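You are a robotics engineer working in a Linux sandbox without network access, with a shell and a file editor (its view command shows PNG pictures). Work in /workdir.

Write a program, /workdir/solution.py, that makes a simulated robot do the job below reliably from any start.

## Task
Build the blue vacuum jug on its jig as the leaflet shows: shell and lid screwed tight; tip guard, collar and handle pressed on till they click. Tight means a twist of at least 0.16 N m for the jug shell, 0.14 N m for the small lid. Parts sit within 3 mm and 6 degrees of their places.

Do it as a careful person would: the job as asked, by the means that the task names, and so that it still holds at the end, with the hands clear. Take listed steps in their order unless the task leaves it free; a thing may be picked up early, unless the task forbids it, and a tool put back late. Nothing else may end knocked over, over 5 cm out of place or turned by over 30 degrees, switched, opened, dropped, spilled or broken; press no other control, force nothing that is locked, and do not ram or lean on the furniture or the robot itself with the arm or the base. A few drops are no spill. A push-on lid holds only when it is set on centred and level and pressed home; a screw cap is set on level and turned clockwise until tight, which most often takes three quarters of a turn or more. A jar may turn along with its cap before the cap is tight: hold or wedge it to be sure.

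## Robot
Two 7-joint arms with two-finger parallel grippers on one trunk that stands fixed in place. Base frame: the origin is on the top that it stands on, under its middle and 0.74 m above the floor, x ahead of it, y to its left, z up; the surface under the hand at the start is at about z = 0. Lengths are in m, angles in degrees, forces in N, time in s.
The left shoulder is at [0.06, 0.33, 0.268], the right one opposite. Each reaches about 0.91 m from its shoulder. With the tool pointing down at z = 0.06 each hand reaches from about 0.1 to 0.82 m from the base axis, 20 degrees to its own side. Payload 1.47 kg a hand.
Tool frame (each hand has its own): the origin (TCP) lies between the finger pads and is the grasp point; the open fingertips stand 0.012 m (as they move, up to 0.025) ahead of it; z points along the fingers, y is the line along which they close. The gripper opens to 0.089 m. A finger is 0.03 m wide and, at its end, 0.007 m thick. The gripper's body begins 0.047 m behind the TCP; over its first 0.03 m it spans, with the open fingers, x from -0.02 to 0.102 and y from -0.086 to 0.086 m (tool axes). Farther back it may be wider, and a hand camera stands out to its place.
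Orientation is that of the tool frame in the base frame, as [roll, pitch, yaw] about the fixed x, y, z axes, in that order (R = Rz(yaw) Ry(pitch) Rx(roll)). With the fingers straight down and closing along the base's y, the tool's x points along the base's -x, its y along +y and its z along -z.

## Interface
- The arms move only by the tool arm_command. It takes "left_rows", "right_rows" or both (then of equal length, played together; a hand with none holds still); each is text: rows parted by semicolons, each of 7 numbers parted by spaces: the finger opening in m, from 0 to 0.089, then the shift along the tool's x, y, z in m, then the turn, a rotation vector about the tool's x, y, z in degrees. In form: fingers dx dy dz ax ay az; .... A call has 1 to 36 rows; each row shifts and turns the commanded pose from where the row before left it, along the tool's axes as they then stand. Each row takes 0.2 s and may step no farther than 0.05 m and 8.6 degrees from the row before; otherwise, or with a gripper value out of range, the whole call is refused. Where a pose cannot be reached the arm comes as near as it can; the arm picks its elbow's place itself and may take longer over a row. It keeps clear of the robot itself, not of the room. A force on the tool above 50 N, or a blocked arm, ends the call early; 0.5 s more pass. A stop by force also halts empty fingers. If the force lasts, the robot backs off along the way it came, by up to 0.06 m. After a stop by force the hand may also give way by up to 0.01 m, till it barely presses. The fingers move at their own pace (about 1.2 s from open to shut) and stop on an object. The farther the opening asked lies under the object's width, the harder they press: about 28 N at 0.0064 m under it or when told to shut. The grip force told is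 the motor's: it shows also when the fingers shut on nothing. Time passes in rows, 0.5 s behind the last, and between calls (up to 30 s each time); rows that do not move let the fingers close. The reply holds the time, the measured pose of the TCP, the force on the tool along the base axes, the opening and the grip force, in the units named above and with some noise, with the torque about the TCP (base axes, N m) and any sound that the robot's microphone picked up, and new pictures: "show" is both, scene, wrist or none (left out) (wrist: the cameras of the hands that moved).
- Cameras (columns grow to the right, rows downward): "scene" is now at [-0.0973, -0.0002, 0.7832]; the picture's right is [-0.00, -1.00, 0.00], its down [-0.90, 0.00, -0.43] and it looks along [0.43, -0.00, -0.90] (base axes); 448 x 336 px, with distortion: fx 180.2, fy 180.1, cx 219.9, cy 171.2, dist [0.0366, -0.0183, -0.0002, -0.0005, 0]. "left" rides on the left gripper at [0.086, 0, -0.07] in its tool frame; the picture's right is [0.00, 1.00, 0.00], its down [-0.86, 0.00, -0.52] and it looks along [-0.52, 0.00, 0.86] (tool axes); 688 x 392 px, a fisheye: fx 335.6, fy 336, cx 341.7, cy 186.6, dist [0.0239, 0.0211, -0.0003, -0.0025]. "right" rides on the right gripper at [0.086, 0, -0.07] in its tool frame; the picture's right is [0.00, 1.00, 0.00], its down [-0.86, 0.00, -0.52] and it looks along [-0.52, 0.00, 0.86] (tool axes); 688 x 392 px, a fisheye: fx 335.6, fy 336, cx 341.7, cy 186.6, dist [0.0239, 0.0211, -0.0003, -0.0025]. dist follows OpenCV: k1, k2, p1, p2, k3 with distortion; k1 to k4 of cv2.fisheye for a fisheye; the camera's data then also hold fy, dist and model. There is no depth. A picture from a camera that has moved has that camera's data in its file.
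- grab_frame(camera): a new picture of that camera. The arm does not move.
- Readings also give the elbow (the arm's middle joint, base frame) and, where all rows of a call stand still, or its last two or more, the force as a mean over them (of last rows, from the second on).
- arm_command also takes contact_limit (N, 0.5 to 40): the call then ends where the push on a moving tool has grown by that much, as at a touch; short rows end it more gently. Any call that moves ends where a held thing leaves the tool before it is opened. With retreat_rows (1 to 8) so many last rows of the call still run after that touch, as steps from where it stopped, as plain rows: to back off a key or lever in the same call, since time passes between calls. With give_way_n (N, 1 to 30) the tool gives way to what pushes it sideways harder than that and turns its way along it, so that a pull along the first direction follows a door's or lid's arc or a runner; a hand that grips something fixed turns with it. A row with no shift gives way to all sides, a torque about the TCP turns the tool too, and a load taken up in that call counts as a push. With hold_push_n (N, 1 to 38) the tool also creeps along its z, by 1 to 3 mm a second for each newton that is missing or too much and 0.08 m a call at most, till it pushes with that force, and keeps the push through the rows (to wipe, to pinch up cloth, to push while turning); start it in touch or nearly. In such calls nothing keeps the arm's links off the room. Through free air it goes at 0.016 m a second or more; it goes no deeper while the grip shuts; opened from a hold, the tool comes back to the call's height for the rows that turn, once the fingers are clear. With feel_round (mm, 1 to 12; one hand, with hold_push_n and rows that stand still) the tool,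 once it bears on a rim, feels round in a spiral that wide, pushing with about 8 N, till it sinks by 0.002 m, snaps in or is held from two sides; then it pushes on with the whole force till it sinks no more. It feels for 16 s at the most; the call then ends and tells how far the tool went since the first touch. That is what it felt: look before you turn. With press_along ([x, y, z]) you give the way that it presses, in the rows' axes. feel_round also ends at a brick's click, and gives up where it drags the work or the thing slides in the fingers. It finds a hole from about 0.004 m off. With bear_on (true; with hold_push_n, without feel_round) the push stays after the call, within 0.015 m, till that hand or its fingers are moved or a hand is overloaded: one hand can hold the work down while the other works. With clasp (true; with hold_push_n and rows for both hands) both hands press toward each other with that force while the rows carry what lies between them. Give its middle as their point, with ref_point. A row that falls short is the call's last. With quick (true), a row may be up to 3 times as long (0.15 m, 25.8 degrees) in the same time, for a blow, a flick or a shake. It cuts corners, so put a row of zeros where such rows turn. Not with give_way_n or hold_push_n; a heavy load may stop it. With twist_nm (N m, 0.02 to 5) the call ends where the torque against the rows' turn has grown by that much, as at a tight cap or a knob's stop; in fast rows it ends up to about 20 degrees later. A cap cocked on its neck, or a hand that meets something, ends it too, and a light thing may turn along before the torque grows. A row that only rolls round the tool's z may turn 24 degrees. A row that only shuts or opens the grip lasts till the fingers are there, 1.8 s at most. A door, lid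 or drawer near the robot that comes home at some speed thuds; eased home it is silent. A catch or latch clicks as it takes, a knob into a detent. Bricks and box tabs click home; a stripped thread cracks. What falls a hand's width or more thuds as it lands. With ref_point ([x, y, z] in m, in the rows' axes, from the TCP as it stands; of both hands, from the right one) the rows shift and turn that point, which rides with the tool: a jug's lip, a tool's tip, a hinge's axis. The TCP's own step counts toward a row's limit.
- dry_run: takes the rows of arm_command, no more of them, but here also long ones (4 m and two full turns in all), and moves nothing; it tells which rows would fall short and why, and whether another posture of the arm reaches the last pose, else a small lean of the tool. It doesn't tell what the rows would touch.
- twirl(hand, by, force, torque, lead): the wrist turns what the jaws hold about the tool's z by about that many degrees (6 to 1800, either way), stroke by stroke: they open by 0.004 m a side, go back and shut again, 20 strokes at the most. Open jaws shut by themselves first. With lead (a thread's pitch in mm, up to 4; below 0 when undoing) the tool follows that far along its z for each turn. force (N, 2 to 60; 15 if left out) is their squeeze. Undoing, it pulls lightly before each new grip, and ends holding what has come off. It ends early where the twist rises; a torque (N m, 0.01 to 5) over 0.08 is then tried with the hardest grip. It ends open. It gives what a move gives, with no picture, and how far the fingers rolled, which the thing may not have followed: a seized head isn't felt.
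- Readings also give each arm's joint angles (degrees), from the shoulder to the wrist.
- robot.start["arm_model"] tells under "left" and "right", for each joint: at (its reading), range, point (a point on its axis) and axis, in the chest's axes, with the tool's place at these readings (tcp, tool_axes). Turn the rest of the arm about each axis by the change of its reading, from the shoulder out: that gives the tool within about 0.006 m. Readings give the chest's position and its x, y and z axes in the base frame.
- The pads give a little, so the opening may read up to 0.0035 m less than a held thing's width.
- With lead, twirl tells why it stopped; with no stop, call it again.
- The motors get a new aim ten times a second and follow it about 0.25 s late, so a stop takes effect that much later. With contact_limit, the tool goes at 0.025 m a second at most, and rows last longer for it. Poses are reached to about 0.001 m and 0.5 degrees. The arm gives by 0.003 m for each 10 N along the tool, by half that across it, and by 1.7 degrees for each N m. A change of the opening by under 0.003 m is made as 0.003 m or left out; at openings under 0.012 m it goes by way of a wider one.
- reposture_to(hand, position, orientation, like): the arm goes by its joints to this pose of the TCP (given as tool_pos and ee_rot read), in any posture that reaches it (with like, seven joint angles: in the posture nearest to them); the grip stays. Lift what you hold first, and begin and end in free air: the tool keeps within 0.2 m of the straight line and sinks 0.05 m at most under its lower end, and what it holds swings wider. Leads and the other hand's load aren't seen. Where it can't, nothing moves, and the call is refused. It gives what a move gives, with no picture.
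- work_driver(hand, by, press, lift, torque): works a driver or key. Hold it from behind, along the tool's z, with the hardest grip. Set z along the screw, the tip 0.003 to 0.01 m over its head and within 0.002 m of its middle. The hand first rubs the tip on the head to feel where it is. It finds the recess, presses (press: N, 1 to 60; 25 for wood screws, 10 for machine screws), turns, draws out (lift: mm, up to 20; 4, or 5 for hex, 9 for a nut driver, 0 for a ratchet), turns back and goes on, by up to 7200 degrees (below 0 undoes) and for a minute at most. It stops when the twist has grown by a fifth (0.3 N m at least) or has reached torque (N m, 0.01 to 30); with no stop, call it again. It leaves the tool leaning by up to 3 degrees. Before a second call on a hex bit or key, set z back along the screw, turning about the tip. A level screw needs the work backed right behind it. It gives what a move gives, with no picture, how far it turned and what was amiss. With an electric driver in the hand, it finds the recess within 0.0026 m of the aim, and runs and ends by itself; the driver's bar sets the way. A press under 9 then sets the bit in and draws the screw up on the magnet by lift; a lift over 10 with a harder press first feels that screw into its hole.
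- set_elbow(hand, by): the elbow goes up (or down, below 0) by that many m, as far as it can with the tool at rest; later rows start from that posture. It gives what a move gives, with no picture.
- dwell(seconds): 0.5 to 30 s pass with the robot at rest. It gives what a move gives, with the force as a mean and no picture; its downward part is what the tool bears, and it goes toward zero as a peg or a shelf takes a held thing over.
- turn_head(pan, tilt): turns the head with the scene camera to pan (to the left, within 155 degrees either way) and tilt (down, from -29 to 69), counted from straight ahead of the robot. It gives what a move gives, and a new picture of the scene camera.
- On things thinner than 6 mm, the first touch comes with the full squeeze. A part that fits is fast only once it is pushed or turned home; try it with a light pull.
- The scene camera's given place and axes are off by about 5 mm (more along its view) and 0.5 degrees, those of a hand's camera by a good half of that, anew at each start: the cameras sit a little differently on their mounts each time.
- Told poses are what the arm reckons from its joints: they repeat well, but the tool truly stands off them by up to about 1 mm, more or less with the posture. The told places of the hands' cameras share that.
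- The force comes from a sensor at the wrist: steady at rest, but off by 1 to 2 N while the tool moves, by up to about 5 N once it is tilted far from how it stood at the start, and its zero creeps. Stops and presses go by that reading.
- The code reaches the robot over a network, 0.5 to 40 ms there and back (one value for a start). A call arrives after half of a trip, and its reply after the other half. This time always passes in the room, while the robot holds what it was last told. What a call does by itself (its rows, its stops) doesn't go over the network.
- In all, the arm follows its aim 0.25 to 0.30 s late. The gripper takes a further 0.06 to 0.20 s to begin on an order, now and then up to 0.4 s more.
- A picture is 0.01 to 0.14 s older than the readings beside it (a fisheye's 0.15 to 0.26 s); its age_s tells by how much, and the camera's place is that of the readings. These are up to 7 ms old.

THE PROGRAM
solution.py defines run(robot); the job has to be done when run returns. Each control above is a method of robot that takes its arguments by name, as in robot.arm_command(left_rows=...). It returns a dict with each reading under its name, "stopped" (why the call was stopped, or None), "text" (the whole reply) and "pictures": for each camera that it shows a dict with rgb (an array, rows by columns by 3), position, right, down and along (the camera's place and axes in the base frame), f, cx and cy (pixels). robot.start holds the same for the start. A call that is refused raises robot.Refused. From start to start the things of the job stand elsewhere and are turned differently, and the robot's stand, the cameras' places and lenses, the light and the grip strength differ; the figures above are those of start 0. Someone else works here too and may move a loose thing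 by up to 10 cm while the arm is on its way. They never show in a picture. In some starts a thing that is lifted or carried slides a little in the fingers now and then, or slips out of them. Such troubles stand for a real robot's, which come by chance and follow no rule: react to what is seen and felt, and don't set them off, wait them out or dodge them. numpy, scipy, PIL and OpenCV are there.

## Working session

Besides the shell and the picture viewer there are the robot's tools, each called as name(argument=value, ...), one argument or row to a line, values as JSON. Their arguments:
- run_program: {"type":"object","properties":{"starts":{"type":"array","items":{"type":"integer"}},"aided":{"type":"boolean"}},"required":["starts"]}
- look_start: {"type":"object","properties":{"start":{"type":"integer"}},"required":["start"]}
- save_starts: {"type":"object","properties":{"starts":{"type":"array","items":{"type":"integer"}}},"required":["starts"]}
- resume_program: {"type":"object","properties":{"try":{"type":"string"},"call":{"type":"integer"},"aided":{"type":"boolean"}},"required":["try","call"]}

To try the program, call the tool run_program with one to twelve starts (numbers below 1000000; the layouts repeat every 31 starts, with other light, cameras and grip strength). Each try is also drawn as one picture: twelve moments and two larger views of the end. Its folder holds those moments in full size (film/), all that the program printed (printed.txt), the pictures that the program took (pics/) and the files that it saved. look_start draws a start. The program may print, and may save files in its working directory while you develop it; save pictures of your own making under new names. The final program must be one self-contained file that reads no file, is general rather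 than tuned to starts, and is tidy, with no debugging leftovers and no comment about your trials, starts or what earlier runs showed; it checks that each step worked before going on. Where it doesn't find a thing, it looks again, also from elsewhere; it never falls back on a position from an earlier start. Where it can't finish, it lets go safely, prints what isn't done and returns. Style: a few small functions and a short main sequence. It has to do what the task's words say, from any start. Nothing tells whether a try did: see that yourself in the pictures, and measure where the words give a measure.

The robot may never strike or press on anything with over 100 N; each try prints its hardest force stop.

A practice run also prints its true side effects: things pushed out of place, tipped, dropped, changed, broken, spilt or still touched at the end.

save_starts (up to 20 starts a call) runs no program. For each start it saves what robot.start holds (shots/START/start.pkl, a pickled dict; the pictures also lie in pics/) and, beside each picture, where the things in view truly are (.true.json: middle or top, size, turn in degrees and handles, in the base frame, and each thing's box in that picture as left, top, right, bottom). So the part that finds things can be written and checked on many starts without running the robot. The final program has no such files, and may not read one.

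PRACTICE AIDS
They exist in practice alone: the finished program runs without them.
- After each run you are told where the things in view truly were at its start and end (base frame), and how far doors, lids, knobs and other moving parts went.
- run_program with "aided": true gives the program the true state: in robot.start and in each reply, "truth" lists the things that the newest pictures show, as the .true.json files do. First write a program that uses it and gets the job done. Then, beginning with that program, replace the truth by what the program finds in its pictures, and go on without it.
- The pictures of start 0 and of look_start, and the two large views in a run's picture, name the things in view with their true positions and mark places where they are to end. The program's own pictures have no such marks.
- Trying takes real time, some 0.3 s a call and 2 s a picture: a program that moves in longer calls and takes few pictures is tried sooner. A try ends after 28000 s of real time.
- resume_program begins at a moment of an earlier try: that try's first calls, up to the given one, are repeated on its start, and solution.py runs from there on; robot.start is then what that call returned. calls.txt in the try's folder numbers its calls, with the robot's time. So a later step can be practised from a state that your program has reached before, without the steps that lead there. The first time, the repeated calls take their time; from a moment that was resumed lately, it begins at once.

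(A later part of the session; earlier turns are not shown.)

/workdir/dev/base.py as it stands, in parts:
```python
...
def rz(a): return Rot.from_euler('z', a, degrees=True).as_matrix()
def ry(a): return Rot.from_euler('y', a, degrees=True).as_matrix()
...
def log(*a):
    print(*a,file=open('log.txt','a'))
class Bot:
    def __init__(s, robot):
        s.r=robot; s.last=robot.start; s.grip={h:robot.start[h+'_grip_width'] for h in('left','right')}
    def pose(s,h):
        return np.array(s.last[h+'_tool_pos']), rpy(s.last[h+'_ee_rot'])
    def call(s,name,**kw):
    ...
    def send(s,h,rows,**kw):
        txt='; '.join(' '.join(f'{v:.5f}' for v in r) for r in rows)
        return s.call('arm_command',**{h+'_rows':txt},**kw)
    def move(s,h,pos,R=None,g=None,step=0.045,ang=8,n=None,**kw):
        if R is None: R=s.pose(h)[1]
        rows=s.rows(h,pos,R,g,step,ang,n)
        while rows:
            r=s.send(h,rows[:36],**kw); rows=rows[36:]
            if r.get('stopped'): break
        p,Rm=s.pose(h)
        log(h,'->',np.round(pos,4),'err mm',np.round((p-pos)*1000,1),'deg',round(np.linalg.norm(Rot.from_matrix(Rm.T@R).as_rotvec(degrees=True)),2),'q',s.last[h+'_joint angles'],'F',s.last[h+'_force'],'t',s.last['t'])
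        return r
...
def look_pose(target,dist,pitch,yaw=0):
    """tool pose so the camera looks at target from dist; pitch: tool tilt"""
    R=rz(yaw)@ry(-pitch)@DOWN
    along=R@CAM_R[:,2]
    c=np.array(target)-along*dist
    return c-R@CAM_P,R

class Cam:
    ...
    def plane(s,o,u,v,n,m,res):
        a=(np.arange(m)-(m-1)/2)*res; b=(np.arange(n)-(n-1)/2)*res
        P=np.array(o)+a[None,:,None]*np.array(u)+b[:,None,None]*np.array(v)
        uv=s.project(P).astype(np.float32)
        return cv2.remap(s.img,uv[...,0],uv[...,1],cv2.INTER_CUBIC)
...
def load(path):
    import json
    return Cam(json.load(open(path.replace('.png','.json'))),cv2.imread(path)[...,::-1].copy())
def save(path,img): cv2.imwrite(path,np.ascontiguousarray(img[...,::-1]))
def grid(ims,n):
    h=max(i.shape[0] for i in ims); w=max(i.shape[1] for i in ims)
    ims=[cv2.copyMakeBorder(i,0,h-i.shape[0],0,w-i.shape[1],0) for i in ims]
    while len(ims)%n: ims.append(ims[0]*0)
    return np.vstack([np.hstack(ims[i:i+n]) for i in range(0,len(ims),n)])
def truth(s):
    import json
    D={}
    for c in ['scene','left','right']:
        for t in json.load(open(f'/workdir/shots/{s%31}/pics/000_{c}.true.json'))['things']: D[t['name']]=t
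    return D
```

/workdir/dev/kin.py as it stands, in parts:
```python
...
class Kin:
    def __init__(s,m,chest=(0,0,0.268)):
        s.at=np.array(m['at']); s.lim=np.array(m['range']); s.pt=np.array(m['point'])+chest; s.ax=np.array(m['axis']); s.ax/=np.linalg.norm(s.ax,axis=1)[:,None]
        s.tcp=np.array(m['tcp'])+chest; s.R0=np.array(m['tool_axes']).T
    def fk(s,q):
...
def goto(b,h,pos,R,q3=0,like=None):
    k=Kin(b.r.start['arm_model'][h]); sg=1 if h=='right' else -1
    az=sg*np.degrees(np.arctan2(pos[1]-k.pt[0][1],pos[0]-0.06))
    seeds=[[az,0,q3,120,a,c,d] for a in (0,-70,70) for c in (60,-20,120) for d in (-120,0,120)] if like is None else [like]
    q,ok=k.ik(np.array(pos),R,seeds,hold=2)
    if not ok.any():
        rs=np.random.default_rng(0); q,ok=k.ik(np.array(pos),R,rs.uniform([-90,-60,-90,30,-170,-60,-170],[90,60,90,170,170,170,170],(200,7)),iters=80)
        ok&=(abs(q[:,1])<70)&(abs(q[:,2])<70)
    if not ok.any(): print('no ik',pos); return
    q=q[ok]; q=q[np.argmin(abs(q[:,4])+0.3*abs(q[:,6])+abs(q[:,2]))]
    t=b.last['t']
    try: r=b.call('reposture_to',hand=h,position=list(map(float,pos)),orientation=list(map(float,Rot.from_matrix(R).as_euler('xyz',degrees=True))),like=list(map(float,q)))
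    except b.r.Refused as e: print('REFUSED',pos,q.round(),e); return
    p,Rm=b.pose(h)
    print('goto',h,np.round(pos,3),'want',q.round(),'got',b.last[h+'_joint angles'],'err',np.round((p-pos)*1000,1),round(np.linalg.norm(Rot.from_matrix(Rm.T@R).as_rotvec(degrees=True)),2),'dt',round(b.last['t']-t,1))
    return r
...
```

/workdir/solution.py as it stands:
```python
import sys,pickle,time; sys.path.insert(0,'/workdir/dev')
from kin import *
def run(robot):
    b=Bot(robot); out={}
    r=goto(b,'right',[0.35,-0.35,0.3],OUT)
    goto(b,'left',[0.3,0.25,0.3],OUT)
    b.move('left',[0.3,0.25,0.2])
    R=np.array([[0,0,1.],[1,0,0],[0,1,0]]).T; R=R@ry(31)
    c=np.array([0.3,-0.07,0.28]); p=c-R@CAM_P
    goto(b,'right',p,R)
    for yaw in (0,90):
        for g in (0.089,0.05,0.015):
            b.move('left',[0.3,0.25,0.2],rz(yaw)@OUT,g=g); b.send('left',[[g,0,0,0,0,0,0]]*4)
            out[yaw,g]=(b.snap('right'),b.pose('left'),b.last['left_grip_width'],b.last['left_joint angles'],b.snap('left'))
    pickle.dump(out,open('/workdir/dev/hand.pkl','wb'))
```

run_program(
  starts=[7],
)

```text
start 7: the program ran to its end; ended at 24 s after 28 calls; force stops 0; side effects: none; picture: runs/007_start7/film.png
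truly, at the start (base frame, m): small base cap middle [0.404, 0.291, 0.01], turned -161.0 degrees; rubber cushion middle [0.159, 0.312, 0.006], turned -138.0 degrees; glass liner middle [0.473, 0.459, 0.068], turned -152.0 degrees; neck gasket middle [0.181, 0.435, 0.006], turned 108.0 degrees; trim ring middle [0.503, -0.206, 0.002], turned 125.0 degrees; short strainer middle [0.169, -0.111, 0.021], turned 168.0 degrees; tip guard middle [0.296, 0.434, 0.006], turned 91.0 degrees; jug shell middle [0.411, 0.127, 0.043], turned 37.0 degrees; spout collar middle [0.342, -0.039, 0.018], turned 5.0 degrees; jug handle middle [0.415, -0.151, 0.064], turned 90.0 degrees; small lid middle [0.257, -0.297, 0.016], turned -172.0 degrees; leaflet middle [0.584, 0.11, 0.133], turned -90.0 degrees
truly, at the end (base frame, m): small base cap middle [0.404, 0.291, 0.01], turned -161.0 degrees; rubber cushion middle [0.159, 0.312, 0.006], turned -138.0 degrees; glass liner middle [0.473, 0.459, 0.068], turned -152.0 degrees; neck gasket middle [0.181, 0.435, 0.006], turned 108.0 degrees; trim ring middle [0.503, -0.206, 0.002], turned 125.0 degrees; short strainer middle [0.169, -0.111, 0.021], turned 168.0 degrees; tip guard middle [0.296, 0.434, 0.006], turned 91.0 degrees; jug shell middle [0.411, 0.127, 0.043], turned 37.0 degrees; spout collar middle [0.342, -0.039, 0.018], turned 5.0 degrees; jug handle middle [0.415, -0.151, 0.064], turned 90.0 degrees; small lid middle [0.257, -0.297, 0.016], turned -172.0 degrees; leaflet middle [0.584, 0.11, 0.133], turned -90.0 degrees
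goto right [ 0.35 -0.35  0.3 ] want [ -4. -37.   0. 138.   0.  80.  -4.] got [-4.1, -37.4, 0.1, 137.9, 0.1, 79.4, -4.0] err [ 0.   0.1 -0.5] 0.17 dt 3.5
goto left [0.3  0.25 0.3 ] want [ 18. -46.   0. 142.  -0.  83.  18.] got [18.1, -45.6, 0.4, 142.4, 0.2, 83.1, 17.9] err [ 0.  -0.5 -0.2] 0.41 dt 2.5
REFUSED [0.3        0.03429499 0.24233628] [ -9.  69.  40. 138. -82. -87. -27.] it found no way there; nothing moved
```

```bash
cd /workdir; ls runs/007*; python3 - <<'E'
import sys,pickle; sys.path.insert(0,'dev')
from base import *
o=pickle.load(open('dev/hand.pkl','rb'))
ims=[]
for k in [(0,0.089),(90,0.089),(90,0.05),(90,0.015)]:
    d,(p,R),g,q,_=o[k]; c=Cam(d)
    res=0.0005
    im=c.plane(p+[0,0,0.1],[1,0,0],[0,0,-1],560,480,res).copy()
    im=(255*(im/255.)**0.6).astype(np.uint8)
    for a in range(-10,12,2):
        u=int(round(239.5+a/100/res)); cv2.line(im,(u,0),(u,560),(0,255,0) if a else (255,0,0),1) if a%4==0 else None; cv2.putText(im,str(a),(u,555),0,0.4,(255,255,0))
    for a in range(-2,24,2):
        v=int(round(279.5-(a/100-0.1)/res)); cv2.line(im,(0,v),(480 if a%4==0 else 10,v),(0,255,0) if a else (255,0,0),1); cv2.putText(im,str(a),(0,v),0,0.4,(255,255,0))
    ims.append(im); print(g)
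save('m1.png',grid(ims,4))
E
```

```text
calls.txt
film
film.png
log.txt
pics
printed.txt
solution.py
0.0887
0.0887
0.05
0.0148
```

View /workdir/m1.png

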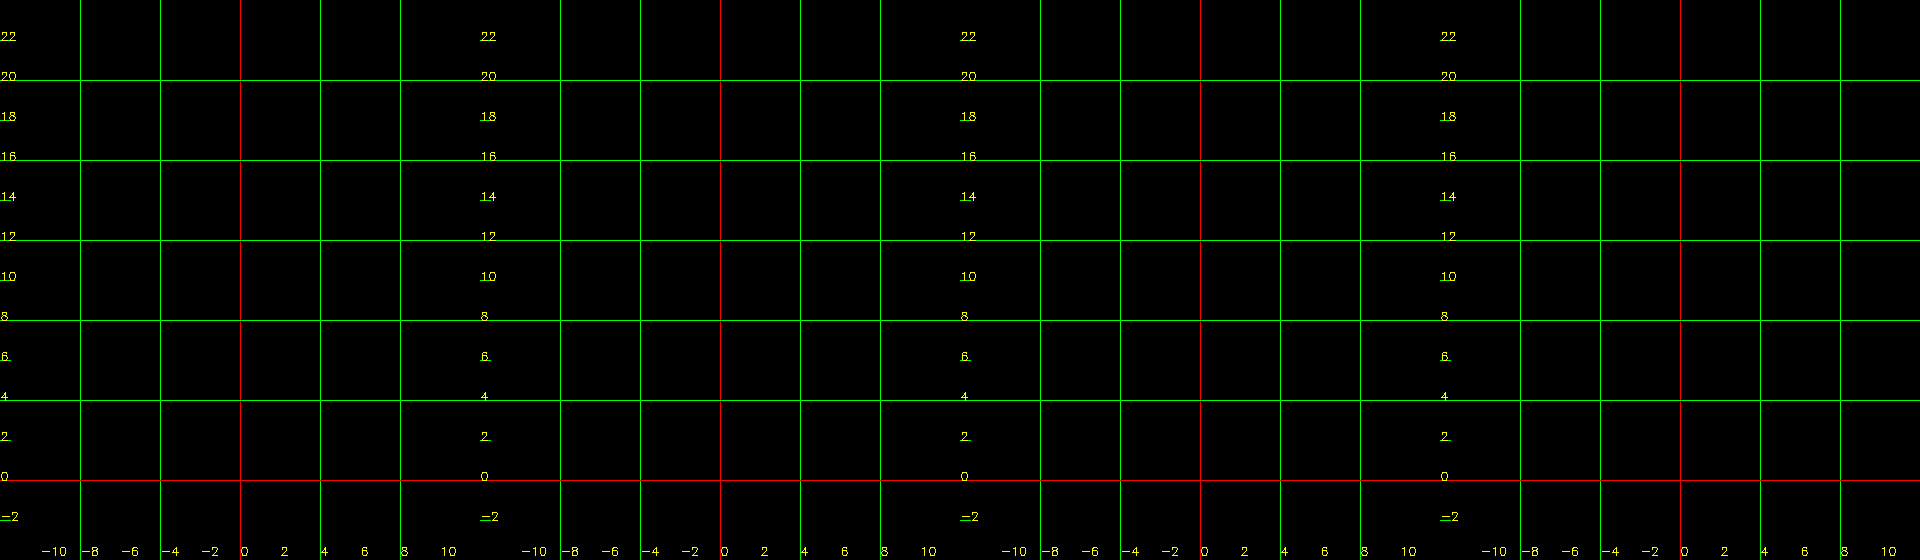

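```bash
cd /workdir; python3 - <<'E'
s=open('solution.py').read()
s=s.replace("    goto(b,'right',p,R)\n","    p,R=look_pose([0.42,0.25,0.29],0.33,55,90); goto(b,'right',[0.42,-0.2,0.35],rz(90)@DOWN); b.move('right',p,R)\n").replace('[0.3,0.25,','[0.42,0.25,')
open('solution.py','w').write(s)
E
```

```text
(no output)
```

run_program(
  starts=[22],
)

```text
start 22: the program ran to its end; ended at 31 s after 29 calls; force stops 0; side effects: none; picture: runs/008_start22/film.png
truly, at the start (base frame, m): small base cap middle [0.383, 0.045, 0.01], turned 6.0 degrees; rubber cushion middle [0.33, -0.203, 0.006], turned 36.0 degrees; glass liner middle [0.31, 0.341, 0.068], turned -23.0 degrees; neck gasket middle [0.512, 0.184, 0.006], turned 98.0 degrees; trim ring middle [0.135, 0.009, 0.002], turned -107.0 degrees; short strainer middle [0.443, -0.252, 0.021], turned 108.0 degrees; tip guard middle [0.456, 0.118, 0.006], turned 20.0 degrees; jug shell middle [0.142, 0.142, 0.043], turned -162.0 degrees; spout collar middle [0.217, -0.258, 0.018], turned 26.0 degrees; jug handle middle [0.415, -0.351, 0.064], turned 90.0 degrees; small lid middle [0.343, -0.41, 0.016], turned -162.0 degrees; leaflet middle [0.584, -0.09, 0.133], turned -90.0 degrees
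truly, at the end (base frame, m): small base cap middle [0.383, 0.045, 0.01], turned 6.0 degrees; rubber cushion middle [0.33, -0.203, 0.006], turned 36.0 degrees; glass liner middle [0.31, 0.341, 0.068], turned -23.0 degrees; neck gasket middle [0.512, 0.184, 0.006], turned 98.0 degrees; trim ring middle [0.135, 0.009, 0.002], turned -107.0 degrees; short strainer middle [0.443, -0.252, 0.021], turned 108.0 degrees; tip guard middle [0.456, 0.118, 0.006], turned 20.0 degrees; jug shell middle [0.142, 0.142, 0.043], turned -162.0 degrees; spout collar middle [0.217, -0.258, 0.018], turned 26.0 degrees; jug handle middle [0.415, -0.351, 0.064], turned 90.0 degrees; small lid middle [0.343, -0.41, 0.016], turned -162.0 degrees; leaflet middle [0.584, -0.09, 0.133], turned -90.0 degrees
goto right [ 0.35 -0.35  0.3 ] want [ -4. -37.   0. 138.   0.  80.  -4.] got [-3.7, -37.5, -0.3, 137.9, 0.0, 79.5, -4.1] err [ 0.  -0.2  0.1] 0.25 dt 3.4
goto left [0.42 0.25 0.3 ] want [ 13. -21.   0. 126.  -0.  75.  13.] got [11.4, -21.5, 0.9, 126.5, 0.5, 75.0, 12.0] err [-0.2  0.1 -0.3] 0.17 dt 4.0
goto right [ 0.42 -0.2   0.35] want [ 20. -18.   0. 116.   0.  83. 110.] got [19.5, -18.3, 0.4, 115.4, 0.0, 83.1, 109.7] err [-0.5  0.2  0.2] 0.3 dt 3.0
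```

```bash
cd /workdir; python3 - <<'E'
import sys,pickle; sys.path.insert(0,'dev')
from base import *
o=pickle.load(open('dev/hand.pkl','rb'))
ims=[]
for k in [(0,0.089),(90,0.089),(90,0.05),(90,0.015)]:
    d,(p,R),g,q,_=o[k]; c=Cam(d)
    res=0.0005
    im=c.plane(p+[0,0,0.1],[1,0,0],[0,0,-1],560,480,res).copy()
    im=(255*(im/255.)**0.6).astype(np.uint8)
    for a in range(-10,12,2):
        u=int(round(239.5+a/100/res)); cv2.line(im,(u,0),(u,560),(0,255,0) if a else (255,0,0),1) if a%4==0 else None; cv2.putText(im,str(a),(u,555),0,0.4,(255,255,0))
    for a in range(-2,24,2):
        v=int(round(279.5-(a/100-0.1)/res)); cv2.line(im,(0,v),(480 if a%4==0 else 10,v),(0,255,0) if a else (255,0,0),1); cv2.putText(im,str(a),(0,v),0,0.4,(255,255,0))
    ims.append(im); print(g)
save('m1.png',grid(ims,4))
E
```

```text
0.0888
0.0888
0.0501
0.0148
```

View /workdir/m1.png

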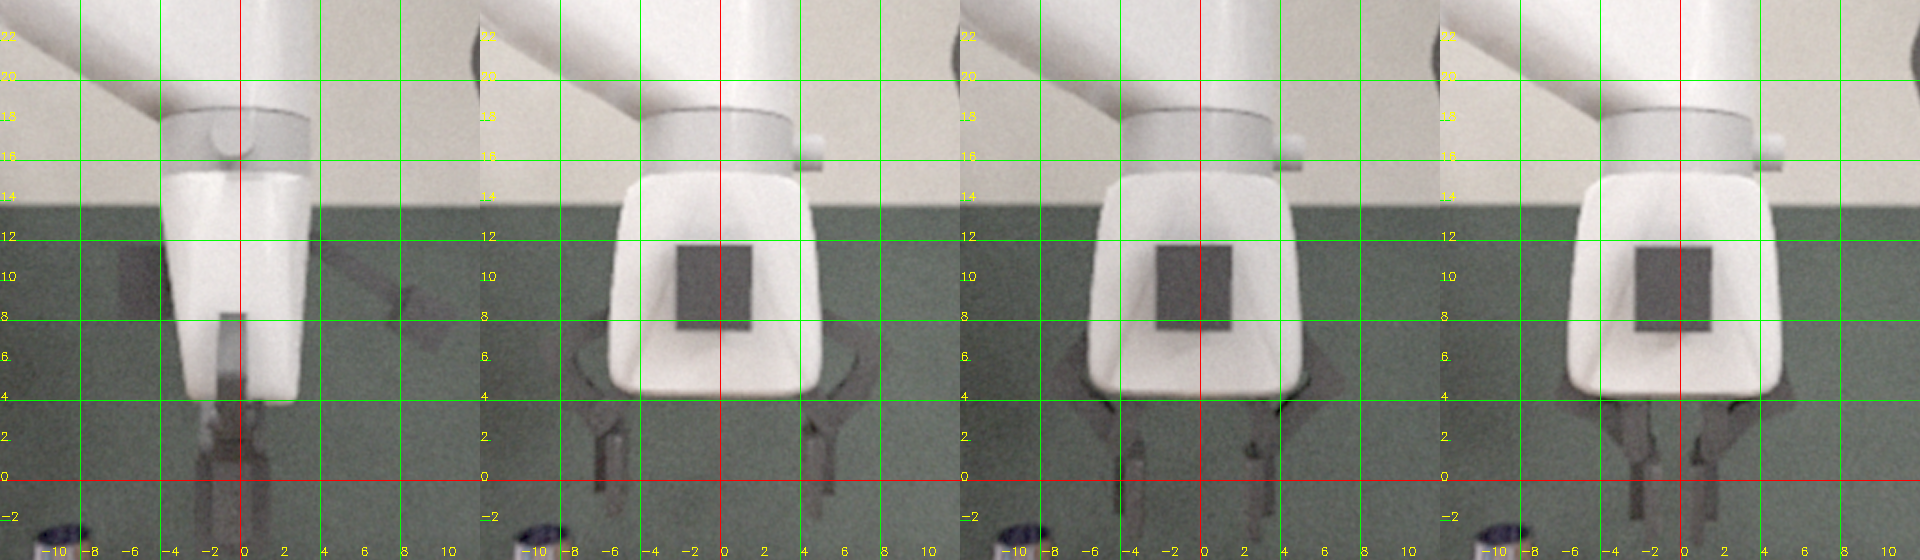

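```bash
cd /workdir
mkdir -p src; cat > src/1_geometry.py <<'E'
import itertools
import math
from dataclasses import dataclass, field

import cv2
import numpy as np
from scipy.sparse.csgraph import dijkstra
from scipy.spatial.transform import Rotation

MM = 0.001
UP = np.array([0.0, 0.0, 1.0])
OPEN = 0.089


class Trouble(Exception):
    """A step did not work out; the message says what was seen or felt."""


# ---------------------------------------------------------------- geometry

def turn(axis, degrees):
    return Rotation.from_euler(axis, degrees, degrees=True).as_matrix()


def tool_down(yaw, lean=0.0):
    """Fingers down, camera toward `yaw`; with `lean` the fingers point away from the camera's side."""
    return turn("z", yaw) @ turn("y", lean) @ np.diag([1.0, -1.0, -1.0])


def heading(vector):
    return math.degrees(math.atan2(vector[1], vector[0]))


def wrap(degrees):
    return (degrees + 180.0) % 360.0 - 180.0


def norm(vectors):
    return np.linalg.norm(vectors, axis=-1)


@dataclass
class Pose:
    p: np.ndarray
    R: np.ndarray = field(default_factory=lambda: np.eye(3))

    def __post_init__(self):
        self.p = np.array(self.p, float)

    def __matmul__(self, other):
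        return Pose(self.p + self.R @ other.p, self.R @ other.R)

    def inverse(self):
        return Pose(-self.R.T @ self.p, self.R.T)

    def apply(self, points):
        return np.asarray(points) @ self.R.T + self.p

    def shifted(self, by):
        return Pose(self.p + by, self.R)

    def spun(self, degrees, about):
        """Turned about the vertical through the point `about`."""
        spin = turn("z", degrees)
        return Pose(about + spin @ (self.p - about), spin @ self.R)

    @property
    def yaw(self):
        return heading(self.R[:, 0])

    @property
    def tilt(self):
        return math.degrees(math.acos(np.clip(self.R[2, 2], -1, 1)))


def cylinder(pose, radius, low, high):
    """Distance function of a cylinder along the z axis of `pose`."""
    def distance(points):
        local = (points - pose.p) @ pose.R
        side = np.hypot(local[..., 0], local[..., 1]) - radius
        end = np.maximum(low - local[..., 2], local[..., 2] - high)
        return np.where((side > 0) & (end > 0), np.hypot(side, end), np.maximum(side, end))
    return distance


def polyhedron(pose, faces):
    """Distance function of the solid behind faces given as (normal x, y, z, offset)."""
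    faces = np.array(faces, float)
    return lambda points: ((points - pose.p) @ pose.R @ faces[:, :3].T - faces[:, 3]).max(-1)

E
cat > src/4_arms.py <<'E'

# ---------------------------------------------------------------- arms

def finger_reach(opening):
    """How far the fingertips stand ahead of the TCP; the jaws swing on 55 mm links."""
    return math.sqrt(0.055 ** 2 - (opening / 2 - 0.009) ** 2) - 0.030


def hand_balls(opening):
    """Balls (x, y, z, radius; tool frame) that cover the hand, the 18 of the pads first."""
    tip, half = finger_reach(opening), opening / 2
    balls = [(x, s * (half + r), tip - back, r) for s in (-1, 1) for x in (-0.011, 0, 0.011)
             for back, r in ((0.004, 0.004), (0.016, 0.006), (0.030, 0.007))]
    for s in (-1, 1):
        balls += [(0, s * (half + 0.014), tip - 0.047, 0.014), (0, s * (half + 0.030), tip - 0.070, 0.013)]
        balls += [(x, s * 0.042, -0.059, 0.013) for x in (-0.015, 0.015)]
        balls += [(0, s * 0.022, z, 0.034) for z in (-0.080, -0.120)]
    balls += [(-0.04, 0, -0.098, 0.026), (0.055, 0, -0.105, 0.015), (0.088, 0, -0.080, 0.024)]
    balls += [(0, 0, z, 0.046) for z in (-0.170, -0.215, -0.255)]
    return np.array(balls)


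class Chain:
    """Kinematics of one arm, for many postures at a time (joint angles in degrees)."""

    def __init__(self, model, chest):
        self.zero, self.range = np.array(model["at"]), np.array(model["range"])
        self.points = np.array(model["point"] + [model["tcp"]]) + chest
        self.axes = np.array(model["axis"]) / norm(model["axis"])[:, None]
        self.tool = np.array(model["tool_axes"]).T

    def forward(self, q):
        """Tool places and axes, and the joints' places and axes."""
        R, p = np.tile(np.eye(3), (len(q), 1, 1)), np.tile(self.points[0], (len(q), 1))
        places, axes = [], []
        for i, angle in enumerate(np.radians(q - self.zero).T[..., None, None]):
            places.append(p)
            axes.append(R @ self.axes[i])
            cross = np.cross(np.eye(3), self.axes[i])
            R = R @ (np.eye(3) + np.sin(angle) * cross + (1 - np.cos(angle)) * (cross @ cross))
            p = p + R @ (self.points[i + 1] - self.points[i])
        return p, R @ self.tool, np.stack(places, 1), np.stack(axes, 1)

    def solve(self, poses, seeds, steps=25):
        """Postures near the seeds that reach the poses, and which of them do. Joint 3 stays as seeded."""
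        goal_p, goal_R = np.array([g.p for g in poses]), np.array([g.R for g in poses])
        q = np.array(seeds, float)
        for _ in range(steps):
            p, R, places, axes = self.forward(q)
            error = np.hstack([goal_p - p, 0.3 * Rotation.from_matrix(goal_R @ R.transpose(0, 2, 1)).as_rotvec()])
            J = np.concatenate([np.cross(axes, p[:, None] - places), 0.3 * axes], 2)
            J[:, 2] = 0
            step = (J @ np.linalg.solve(J.transpose(0, 2, 1) @ J + 1e-4 * np.eye(6), error[..., None]))[..., 0]
            q += np.degrees(step) * np.minimum(1, 0.6 / (abs(step).max(1, keepdims=True) + 1e-9))
            q[:, ::2] = wrap(q[:, ::2])
        return q, (norm(error) < 0.5 * MM) & (self.slack(q) > 1)

    def slack(self, q):
        return np.minimum(q - self.range[:, 0], self.range[:, 1] - q).min(1)

    def balls(self, q, hand):
        """Centres of balls that cover hand, wrist, forearm, elbow and upper arm, and their radii."""
        p, R, places, axes = self.forward(q)
        shoulder, elbow, wrist = places[:, 1], places[:, 3], places[:, 4]
        along = np.sign(((elbow - wrist) * axes[:, 4]).sum(1, keepdims=True)) * axes[:, 4]
        links = [wrist + k * along for k in (0, 0.08, 0.16, 0.24)]
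        links += [elbow + k * axes[:, 3] for k in (-0.07, 0, 0.07)]
        links += [shoulder + k * (places[:, 2] - shoulder) for k in (0.65, 0.35)]
        centres = np.concatenate([p[:, None] + hand[:, :3] @ R.transpose(0, 2, 1), np.stack(links, 1)], 1)
        return centres, np.append(hand[:, 3], [0.062] * len(links))


class Arm:
    """One arm: its readings, straight moves of the tool and planned moves by the joints."""

    def __init__(self, cell, side):
        self.cell, self.side = cell, side
        self.chain = Chain(cell.robot.start["arm_model"][side], cell.robot.start["chest position"])
        self.shoulder = self.chain.points[0]
        self.outward = 1 if side == "left" else -1
        self.opening = OPEN
        self.load = np.zeros((0, 4))
        self.mount = Pose([0, 0, 0])

    def reading(self, name):
        return self.cell.readings[f"{self.side}_{name}"]

    @property
    def pose(self):
        return Pose(self.reading("tool_pos"), turn("xyz", self.reading("ee_rot")))

    @property
    def joints(self):
        return np.array(self.reading("joint angles"))

    @property
    def width(self):
        return self.reading("grip_width")

    def rows(self, rows, **options):
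        text = "; ".join(" ".join(f"{v:.5f}" for v in (self.opening, *row)) for row in rows)
        return self.cell.call("arm_command", **{f"{self.side}_rows": text}, **options)

    def fingers(self, opening):
        self.opening = float(np.clip(opening, 0, OPEN))
        return self.rows([np.zeros(6)] * 2)

    def move(self, goal, step=0.03, twist=8.0, **options):
        """Move the tool along a straight line."""
        now = self.pose
        spin = Rotation.from_matrix(now.R.T @ goal.R).as_rotvec(degrees=True)
        count = int(np.clip(math.ceil(max(norm(goal.p - now.p) / step, norm(spin) / twist)), 1, 36))
        axes = now.R @ Rotation.from_rotvec(np.outer(range(count), spin) / count, degrees=True).as_matrix()
        return self.rows([[*((goal.p - now.p) @ R / count), *(spin / count)] for R in axes], **options)

    def settle(self, goal, within=0.4 * MM):
        """Work off the joints' play with short corrections."""
        for _ in range(4):
            if norm(goal.p - self.pose.p) > within:
                self.move(goal)

    def room(self, q, solids, opening=None):
        """For each posture, the least gap to the solids, the bench and the robot itself."""
        hand = np.vstack([hand_balls(self.width if opening is None else opening), self.load])
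        centres, radii = self.chain.balls(q, hand)
        gaps = np.min([solid(centres) for solid in solids], 0) - radii
        above = (centres[..., 2] - radii)[:, 18:len(hand) - len(self.load)]
        column = cylinder(Pose(self.shoulder), 0.050, -0.3, 0.05)(centres[:, :len(hand) + 2]) - radii[:len(hand) + 2]
        other = self.cell.other(self)
        others, other_radii = other.chain.balls(other.joints[None], hand_balls(OPEN)[18:])
        between = norm(centres[:, 18:, None] - others[0]) - radii[18:, None] - other_radii
        return np.min([gaps.min(1), above.min(1), column.min(1) - 0.005, between.min((1, 2)) - 0.02], 0)

    def options(self, ways, solids, opening=None):
        """Rank the postures in which the arm can go each way (a list of tool poses) without a touch.

        Returns (cost, index of the way, posture at its first pose), the cheapest first."""
        swings = (0, -30, 30, -60, 60)
        index = np.repeat(np.arange(len(ways)), len(swings))
        wrists = np.array([way[0].p - 0.25 * way[0].R[:, 2] for way in ways])[index] - self.shoulder
        q = np.tile([0.0, -10, 0, 130, 0, 55, 0], (len(index), 1))
        q[:, 2] = np.tile(swings, len(ways))
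        q[:, 0] = -self.outward * np.degrees(np.arctan2(wrists[:, 1], wrists[:, 0])) - 0.7 * q[:, 2]
        cost, first = abs(q[:, 2]) / 60, None
        for k in range(len(ways[0])):
            before = q
            q, good = self.chain.solve([ways[i][k] for i in index], q, steps=12 if k else 35)
            gap = self.room(q, solids, opening)
            good &= (gap > 0) & ((k == 0) | (abs(q - before).max(1) < 70))
            cost = cost + (np.maximum(0, 1 - gap / 0.025) ** 2 * 8 + np.maximum(0, 1 - self.chain.slack(q) / 25) * 2
                           + np.maximum(0, 1 - q[:, 3] / 60) * 4 + abs(q[:, 6]) / 200)
            first = (first if k else q)[good]
            q, cost, index = q[good], cost[good], index[good]
            if not len(q):
                return []
        return [(cost[i], index[i], first[i]) for i in np.argsort(cost)]

    def route(self, goal, solids):
        """Postures to pass on a clear way to the posture `goal`, or None."""
        ends = np.array([self.joints, goal])
        places, axes = self.chain.forward(ends)[:2]
        poses, seeds = [], []
        for q, p, R, rise, out in [(*end, *by) for end in zip(ends, places, axes)
                                   for by in itertools.product((0.05, 0.11, 0.18, 0.26), (-0.08, 0, 0.1))]:
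            away = (p - self.shoulder) * [1, 1, 0]
            poses.append(Pose(p + rise * UP + out * away / norm(away), R))
            seeds.append(q)
        vias, good = self.chain.solve(poses, seeds, steps=15)
        rests = [[pan, lift, 0, 115 - lift, 0, 65 + 2 * lift, 0] for pan in (0, 30, 60) for lift in (-5, 10)]
        rests = np.array(rests) + np.outer([1] * len(rests), [0, -25, 0, 0, 0, 0, ends[:, 6].mean()])
        nodes = np.vstack([ends, vias[good], rests])
        gaps = self.room(nodes, solids)
        nodes, gaps = nodes[(gaps > 0.015) | (np.arange(len(nodes)) < 2)], gaps[:2]
        lengths = norm((nodes[:, None] - nodes) * [1, 1, 1, 1, 0.4, 0.6, 0.2]) + 25
        clear = set()
        while True:
            total, before = dijkstra(lengths, indices=0, return_predecessors=True)
            if total[1] > 1e4:
                return None
            path = [1]
            while path[0]:
                path.insert(0, before[path[0]])
            for a, b in set(zip(path, path[1:])) - clear:
                t = np.linspace(0, 1, 5 + int(abs(nodes[a] - nodes[b]).max() / 2))
                wanted = np.interp(t, [0, 0.3, 0.7, 1], [min(0.02, gaps[0] - 0.003) if a == 0 else 0.012, 0.02,
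                                                         0.02, min(0.02, gaps[1] - 0.003) if b == 1 else 0.012])
                if (self.room(nodes[a] + np.outer(t, nodes[b] - nodes[a]), solids) >= wanted).all():
                    clear.add((a, b))
                else:
                    lengths[a, b] = 1e5
            if clear.issuperset(zip(path, path[1:])):
                return nodes[path[1:]]

    def travel(self, goal, solids):
        """Go by the joints to the posture `goal`; tells whether it got there."""
        path = self.route(goal, solids)
        for q in [] if path is None else path:
            p, R = self.chain.forward(q[None])[:2]
            try:
                reply = self.cell.call("reposture_to", hand=self.side, position=p[0].tolist(), like=q.tolist(),
                                       orientation=Rotation.from_matrix(R[0]).as_euler("xyz", degrees=True).tolist())
            except self.cell.robot.Refused:
                return False
            if reply["stopped"]:
                return False
        return path is not None

E
cat > build.sh <<'E'
cat /workdir/src/*.py > /workdir/dev/jug.py
E
sh build.sh
cat > dev/exp.py <<'E'
import sys,pickle,time,json
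from jug import *
import base
from base import log,truth
np.set_printoptions(precision=4,suppress=True,linewidth=150)
class XCell:
    def __init__(s,robot,st):
        s.robot=robot; s.readings=dict(robot.start); s.arms=[Arm(s,'left'),Arm(s,'right')]; s.left,s.right=s.arms
        s.T=truth(st); h=s.T['jug handle']['centre']; s.jig=np.array([h[0]-0.135,h[1]+0.261,0])
        s.gone=set()
    def other(s,a): return s.arms[a is s.arms[0]]
    def call(s,name,**kw):
        r=getattr(s.robot,name)(**kw); s.readings.update(r)
        h=kw.get('hand') or ('left' if 'left_rows' in kw else 'right')
        extra=[l for l in r['text'].split('\n') if not l.startswith(('t:','left','right','chest','head'))]
        if name!='grab_frame': log(name,{k:v for k,v in kw.items() if not k.endswith('rows') and k not in('like','position','orientation','hand')},h[0],r.get('t'),r.get(h+'_tool_pos'),r.get(h+'_ee_rot'),'F',r.get(h+'_force'),'M',r.get(h+'_moment'),'w',r.get(h+'_grip_width'),r.get(h+'_gripper_force'),extra or '')
        return r
    def snap(s,a): return s.robot.grab_frame(camera=a.side)['pictures'][a.side]
    def solids(s,skip=()):
        out=[polyhedron(Pose([0,0,0]),[(0,-1,0,-(s.jig[1]+0.63))]),cylinder(Pose([-0.01,0,0]),0.06,0,0.9),cylinder(Pose(s.jig),0.08,0,0.012),cylinder(Pose(s.jig+[0.125,0.27,0]),0.043,0,0.03)]
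        for n,t in s.T.items():
            if n in skip or n in s.gone: continue
            c=np.array(t['centre']); sz=t['size']
            if n=='leaflet': out.append(polyhedron(Pose([c[0]-0.0965,c[1],0]),[(-0.87,0,0.5,0),(1,0,0,0.193),(0,1,0,0.21),(0,-1,0,0.21),(0,0,1,0.265)]))
            elif t['tilt']: out.append(cylinder(Pose([c[0],c[1],0]),0.075,0,0.088))
            else: out.append(cylinder(Pose([c[0],c[1],0]),sz[0]/2,0,t['foot_top_z'][1]))
        return out
    def go(s,a,ways,skip=(),opening=None):
        t=time.time(); o=a.options(ways,s.solids(skip),opening)
        for cost,i,q in o[:6]:
            if a.travel(q,s.solids(skip)): log('go',round(cost,2),i,q.round(),round(time.time()-t,1)); return ways[i]
        log('NO WAY',len(o)); raise Trouble('no way')
    def park(s,a): s.go(a,[[Pose([0.33,0.36*a.outward,0.36],tool_down(0))]])
E
cat > solution.py <<'E'
import sys; sys.path.insert(0,'/workdir/dev')
from exp import *
G={'small base cap':(0.089,0.079,0.010),'rubber cushion':(0.055,0.036,0.003),'tip guard':(0.035,0.015,0.004),'neck gasket':(0.06,0.044,0.003),'glass liner':(0.06,0.038,0.122),
'spout collar':(0.08,0.058,0.018),'jug handle':(0.04,0.015,0.1),'small lid':(0.08,0.059,0.017),'trim ring':(0.08,0.061,0.001),'short strainer':(0.06,0.042,0.03),'jug shell':(0.075,0.05,0.124)}
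def show(c,a,n,out):
    op,w,z=G[n]; t=c.T[n]; b=c.other(a)
    p=np.array([*t['centre'][:2],z+finger_reach(w)]); yaws=range(0,360,20)
    if n in('spout collar','jug handle','small lid'):
        yaws=[t['yaw'],t['yaw']+180]; p+=turn('z',t['yaw'])@[{'spout collar':-0.001,'jug handle':0.01,'small lid':0.007}[n],0,0]
    a.fingers(op)
    way=c.go(a,[[Pose(p+[0,0,0.06],tool_down(y)),Pose(p,tool_down(y))] for y in yaws],[n],op); q=a.joints
    out[n,'hover']=(c.snap(a),a.pose)
    a.move(way[1].shifted(0.004*UP)); a.settle(way[1]); a.fingers(w-0.007); held=a.pose; wd=a.width
    a.move(way[0].shifted(0.07*UP)); out[n,'hand']=(c.snap(a),a.pose,held,wd)
    for yw in (0,70):
        s=Pose([0.33,c.jig[1]+0.05*a.outward,0.33],tool_down(yw*a.outward))
        if yw==0:
            c.go(a,[[s]],[n])
            mid=s.p-(p[2]-t['centre'][2])*UP
            pp,R=base.look_pose(mid,0.2 if t['size'][2]>0.09 else 0.16,59,90*a.outward)
            c.go(b,[[Pose(pp-[0,0.08*a.outward,-0.04],base.rz(90*a.outward)@base.ry(-30)@base.DOWN)]]); b.move(Pose(pp,R))
        else: a.move(s)
        out[n,'side',yw]=(c.snap(b),a.pose,held)
    a.move(Pose(s.p+[0,0,0.01],turn('x',-45*a.outward)@tool_down(0)))
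    out[n,'under']=(c.snap(b),a.pose,held)
    a.move(Pose(s.p+[0,0.03*a.outward,0],tool_down(0))); b.move(Pose(pp-[0,0.08*a.outward,-0.04],base.rz(90*a.outward)@base.ry(-30)@base.DOWN)); c.park(b)
    c.go(a,[[way[0].shifted(0.07*UP)]],[n]); a.move(held.shifted(0.003*UP)); a.move(held); a.fingers(op); a.move(way[0])
def run(robot):
    c=XCell(robot,10); out={}
    c.park(c.right); c.park(c.left)
    for a,ns in ((c.left,['small base cap','rubber cushion','tip guard','neck gasket','glass liner']),(c.right,['spout collar','jug handle','small lid','short strainer'])):
        for n in ns:
            log('==',n)
            try: show(c,a,n,out)
            except Trouble as e: print(n,e); break
            finally: pickle.dump(out,open('/workdir/dev/show10.pkl','wb'))
        c.park(a)
E
```

```text
(no output)
```

run_program(
  starts=[10],
)

```text
start 10: the program ran to its end; ended at 123 s after 86 calls; force stops 1, the hardest at 53 N; side effects: none; picture: runs/009_start10/film.png
truly, at the start (base frame, m): small base cap middle [0.238, 0.295, 0.01], turned 16.0 degrees; rubber cushion middle [0.393, 0.15, 0.006], turned 26.0 degrees; glass liner middle [0.372, 0.257, 0.068], turned -63.0 degrees; neck gasket middle [0.5, 0.351, 0.006], turned -120.0 degrees; trim ring middle [0.321, -0.223, 0.002], turned 0.0 degrees; short strainer middle [0.067, -0.079, 0.021], turned -146.0 degrees; tip guard middle [0.379, 0.051, 0.006], turned -2.0 degrees; jug shell middle [0.244, 0.475, 0.043], turned 68.0 degrees; spout collar middle [0.375, -0.051, 0.018], turned -170.0 degrees; jug handle middle [0.415, -0.201, 0.064], turned 90.0 degrees; small lid middle [0.256, -0.118, 0.016], turned 135.0 degrees; leaflet middle [0.58, 0.054, 0.133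], turned -91.0 degrees
truly, at the end (base frame, m): small base cap middle [0.238, 0.295, 0.01], turned 16.0 degrees; rubber cushion middle [0.393, 0.15, 0.006], turned 26.0 degrees; glass liner middle [0.372, 0.257, 0.068], turned -63.0 degrees; neck gasket middle [0.5, 0.351, 0.006], turned -120.0 degrees; trim ring middle [0.321, -0.223, 0.002], turned 0.0 degrees; short strainer middle [0.067, -0.079, 0.021], turned -146.0 degrees; tip guard middle [0.379, 0.051, 0.006], turned -2.0 degrees; jug shell middle [0.244, 0.475, 0.043], turned 68.0 degrees; spout collar middle [0.375, -0.051, 0.018], turned -170.0 degrees; jug handle middle [0.417, -0.201, 0.065], turned 92.0 degrees; small lid middle [0.256, -0.117, 0.016], turned 135.0 degrees
small base cap no way
short strainer no way
```

```bash
cd /workdir; grep -v "^reposture" runs/009_start10/log.txt | cut -c1-210 | grep -E "==|go|NO|\['" ; python3 - <<'E'
import sys,pickle; sys.path.insert(0,'dev')
from base import *
o=pickle.load(open('dev/show10.pkl','rb'))
ims=[]
for n in ['spout collar','jug handle','small lid']:
    for k in [(n,'hand'),(n,'side',0),(n,'side',70),(n,'under')]:
        im=o[k][0]['rgb']
        im=im[150:392,200:490] if k[1]=='hand' else cv2.rotate(im,cv2.ROTATE_180)[90:332,200:490]
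        ims.append(cv2.resize((255*(im/255.)**0.7).astype(np.uint8),None,fx=1.6,fy=1.6,interpolation=cv2.INTER_CUBIC))
    print(o[n,'hand'][3])
save('m1.png',grid(ims,4))
E
```

```text
go 0.03 0 [ -6. -40.   0. 129.   0.  90.  -6.] 2.5
go 0.03 0 [ -6. -40.   0. 129.   0.  90.  -6.] 2.6
== small base cap
NO WAY 0
go 0.03 0 [ -6. -40.   0. 129.   0.  90.  -6.] 0.6
== spout collar
go 0.32 1 [ 41.   3.   0. 137.  -0.  40.  31.] 1.4
go 0.26 0 [ 52.  -9.   0. 110.   0.  79.  52.] 2.1
go 0.5 0 [ 14. -39.   0. 131.  29.  81. 101.] 3.7
go 0.03 0 [ -6. -40.   0. 129.   0.  90.  -6.] 3.6
go 0.16 0 [ 41.  -5.   0. 133.   0.  52.  31.] 2.4
== jug handle
go 0.69 0 [ 21. -14.   0. 139.   0.  55. -69.] 1.8
arm_command {} r 53.5 [0.4148, -0.1908, 0.128] [179.8, 0.7, 89.9] F [-0.6, 0.0, -0.3] M [-0.01, -0.08, 0.07] w 0.0156 21.5 ['stops so far: 1, the hardest at 53 N', 'stopped in row 3 (right hand): the force on t
go 0.74 0 [ 18. -10.  30. 110.   5.  79.  47.] 3.1
go 0.46 0 [  6. -41.   0. 138.  30.  81.  91.] 1.8
arm_command {} l 61.7 [0.3291, 0.1053, 0.3063] [180.0, 58.9, 89.8] F [0.7, 0.2, 0.4] M [0.03, 0.06, -0.09] w 0.0889 0.0 ['stops so far: 1, the hardest at 53 N']
arm_command {} r 64.1 [0.3304, 0.0093, 0.3295] [-179.9, 0.2, -70.2] F [-0.1, 0.6, -0.2] M [-0.09, -0.02, 0.0] w 0.0077 0.1 ['stops so far: 1, the hardest at 53 N']
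arm_command {} r 66.9 [0.3296, 0.0105, 0.3404] [-135.0, -0.1, 0.2] F [0.0, 0.1, 0.0] M [-0.01, 0.0, -0.03] w 0.0077 0.0 ['stops so far: 1, the hardest at 53 N']
arm_command {} r 68.7 [0.3305, -0.0205, 0.3305] [-179.9, -0.2, 0.2] F [0.0, 0.1, -0.1] M [-0.02, -0.01, -0.01] w 0.0077 0.1 ['stops so far: 1, the hardest at 53 N']
arm_command {} l 70.1 [0.3305, 0.1866, 0.3461] [-179.7, 30.4, 90.7] F [0.4, 0.4, 0.7] M [-0.01, 0.05, -0.02] w 0.0889 0.0 ['stops so far: 1, the hardest at 53 N']
go 0.03 0 [ -6. -40.   0. 129.   0.  90.  -6.] 1.8
go 0.34 0 [ 21. -18.   0. 131.   0.  67. -69.] 1.9
arm_command {} r 78.0 [0.4174, -0.1899, 0.1386] [179.6, 0.2, 89.8] F [-1.0, -3.3, 16.6] M [-0.04, 0.03, 0.08] w 0.0035 0.0 ['stops so far: 1, the hardest at 53 N']
arm_command {} r 78.8 [0.4199, -0.1899, 0.1388] [179.6, 0.2, 89.7] F [-6.7, -5.5, 41.5] M [-0.1, 0.51, 0.06] w 0.0084 1.3 ['stops so far: 1, the hardest at 53 N']
arm_command {} r 81.3 [0.42, -0.1897, 0.1389] [179.9, 0.1, 89.8] F [-0.1, -0.2, 0.1] M [0.02, -0.03, 0.0] w 0.04 0.0 ['stops so far: 1, the hardest at 53 N']
arm_command {} r 82.3 [0.4077, -0.1923, 0.163] [-179.8, 0.2, 89.8] F [0.0, 0.1, 0.1] M [-0.02, -0.03, -0.01] w 0.04 0.0 ['stops so far: 1, the hardest at 53 N']
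== small lid
arm_command {} r 84.1 [0.4079, -0.1929, 0.1628] [-179.7, 0.2, 89.8] F [-0.1, 0.1, 0.0] M [-0.01, -0.02, -0.01] w 0.0801 0.1 ['stops so far: 1, the hardest at 53 N']
go 2.19 0 [ 49. -23.   0. 163.   0.  40. -86.] 1.7
arm_command {} r 87.5 [0.2517, -0.1129, 0.0423] [-179.9, -0.1, 135.1] F [0.1, 0.1, 0.0] M [-0.01, 0.0, 0.01] w 0.0801 0.1 ['stops so far: 1, the hardest at 53 N']
arm_command {} r 88.5 [0.2512, -0.113, 0.0378] [179.7, 0.0, 134.8] F [0.5, 1.0, 0.6] M [-0.13, 0.05, 0.0] w 0.0801 0.0 ['stops so far: 1, the hardest at 53 N']
arm_command {} r 90.6 [0.2509, -0.1132, 0.0379] [179.8, 0.0, 134.8] F [0.3, 0.1, 0.5] M [-0.01, 0.05, 0.0] w 0.0592 27.4 ['stops so far: 1, the hardest at 53 N']
arm_command {} r 92.1 [0.2504, -0.1135, 0.1681] [-179.9, 0.3, 134.9] F [0.1, -0.1, -0.4] M [0.01, 0.0, -0.01] w 0.0592 27.6 ['stops so far: 1, the hardest at 53 N']
go 0.26 0 [ 52.  -9.   0. 110.   0.  79.  52.] 3.2
go 0.5 0 [ 14. -39.   0. 131.  29.  81. 101.] 2.6
arm_command {} l 99.9 [0.3297, 0.0658, 0.3456] [-179.9, 59.2, 90.1] F [0.9, 0.6, 0.2] M [-0.01, 0.08, -0.1] w 0.0889 0.0 ['stops so far: 1, the hardest at 53 N']
arm_command {} r 102.3 [0.3295, 0.0102, 0.3299] [-180.0, 0.0, -69.9] F [0.2, -0.1, -0.3] M [0.01, 0.0, 0.0] w 0.0592 27.7 ['stops so far: 1, the hardest at 53 N']
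arm_command {} r 105.1 [0.3296, 0.0103, 0.3399] [-135.0, 0.2, -0.1] F [0.1, 0.4, -0.5] M [-0.01, 0.01, 0.0] w 0.0592 26.9 ['stops so far: 1, the hardest at 53 N']
arm_command {} r 107.0 [0.3304, -0.0199, 0.3308] [-179.9, -0.3, -0.2] F [0.2, 0.2, 0.0] M [-0.03, 0.01, -0.01] w 0.0592 26.6 ['stops so far: 1, the hardest at 53 N']
arm_command {} l 108.4 [0.3302, 0.1455, 0.3848] [-179.9, 30.0, 90.0] F [0.2, 0.3, 0.2] M [-0.03, 0.03, -0.02] w 0.0889 0.0 ['stops so far: 1, the hardest at 53 N']
go 0.03 0 [ -6. -40.   0. 129.   0.  90.  -6.] 2.6
go 0.49 0 [ 49. -33.   0. 157.   0.  56. -86.] 3.2
arm_command {} r 116.3 [0.2512, -0.1136, 0.04] [179.8, 0.1, 134.9] F [-0.1, -0.4, -0.2] M [0.06, -0.03, -0.01] w 0.0592 27.1 ['stops so far: 1, the hardest at 53 N']
arm_command {} r 117.0 [0.2505, -0.1124, 0.039] [179.8, 0.1, 135.0] F [0.1, -0.2, -0.3] M [0.03, 0.0, -0.01] w 0.0592 27.0 ['stops so far: 1, the hardest at 53 N']
arm_command {} r 118.4 [0.2507, -0.1123, 0.0387] [179.8, 0.1, 134.7] F [0.4, 0.5, 0.3] M [-0.06, 0.03, -0.01] w 0.0801 0.0 ['stops so far: 1, the hardest at 53 N']
arm_command {} r 119.4 [0.2505, -0.114, 0.098] [179.9, -0.1, 135.3] F [-0.2, 0.1, -0.3] M [0.0, -0.05, -0.01] w 0.0801 0.0 ['stops so far: 1, the hardest at 53 N']
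== short strainer
arm_command {} r 121.0 [0.2509, -0.1137, 0.0979] [179.9, -0.1, 135.2] F [-0.1, 0.0, -0.6] M [0.0, -0.03, -0.01] w 0.0601 0.0 ['stops so far: 1, the hardest at 53 N']
NO WAY 0
go 0.03 0 [ -6. -40.   0. 129.   0.  90.  -6.] 1.7
0.0581
0.0156
0.0592
```

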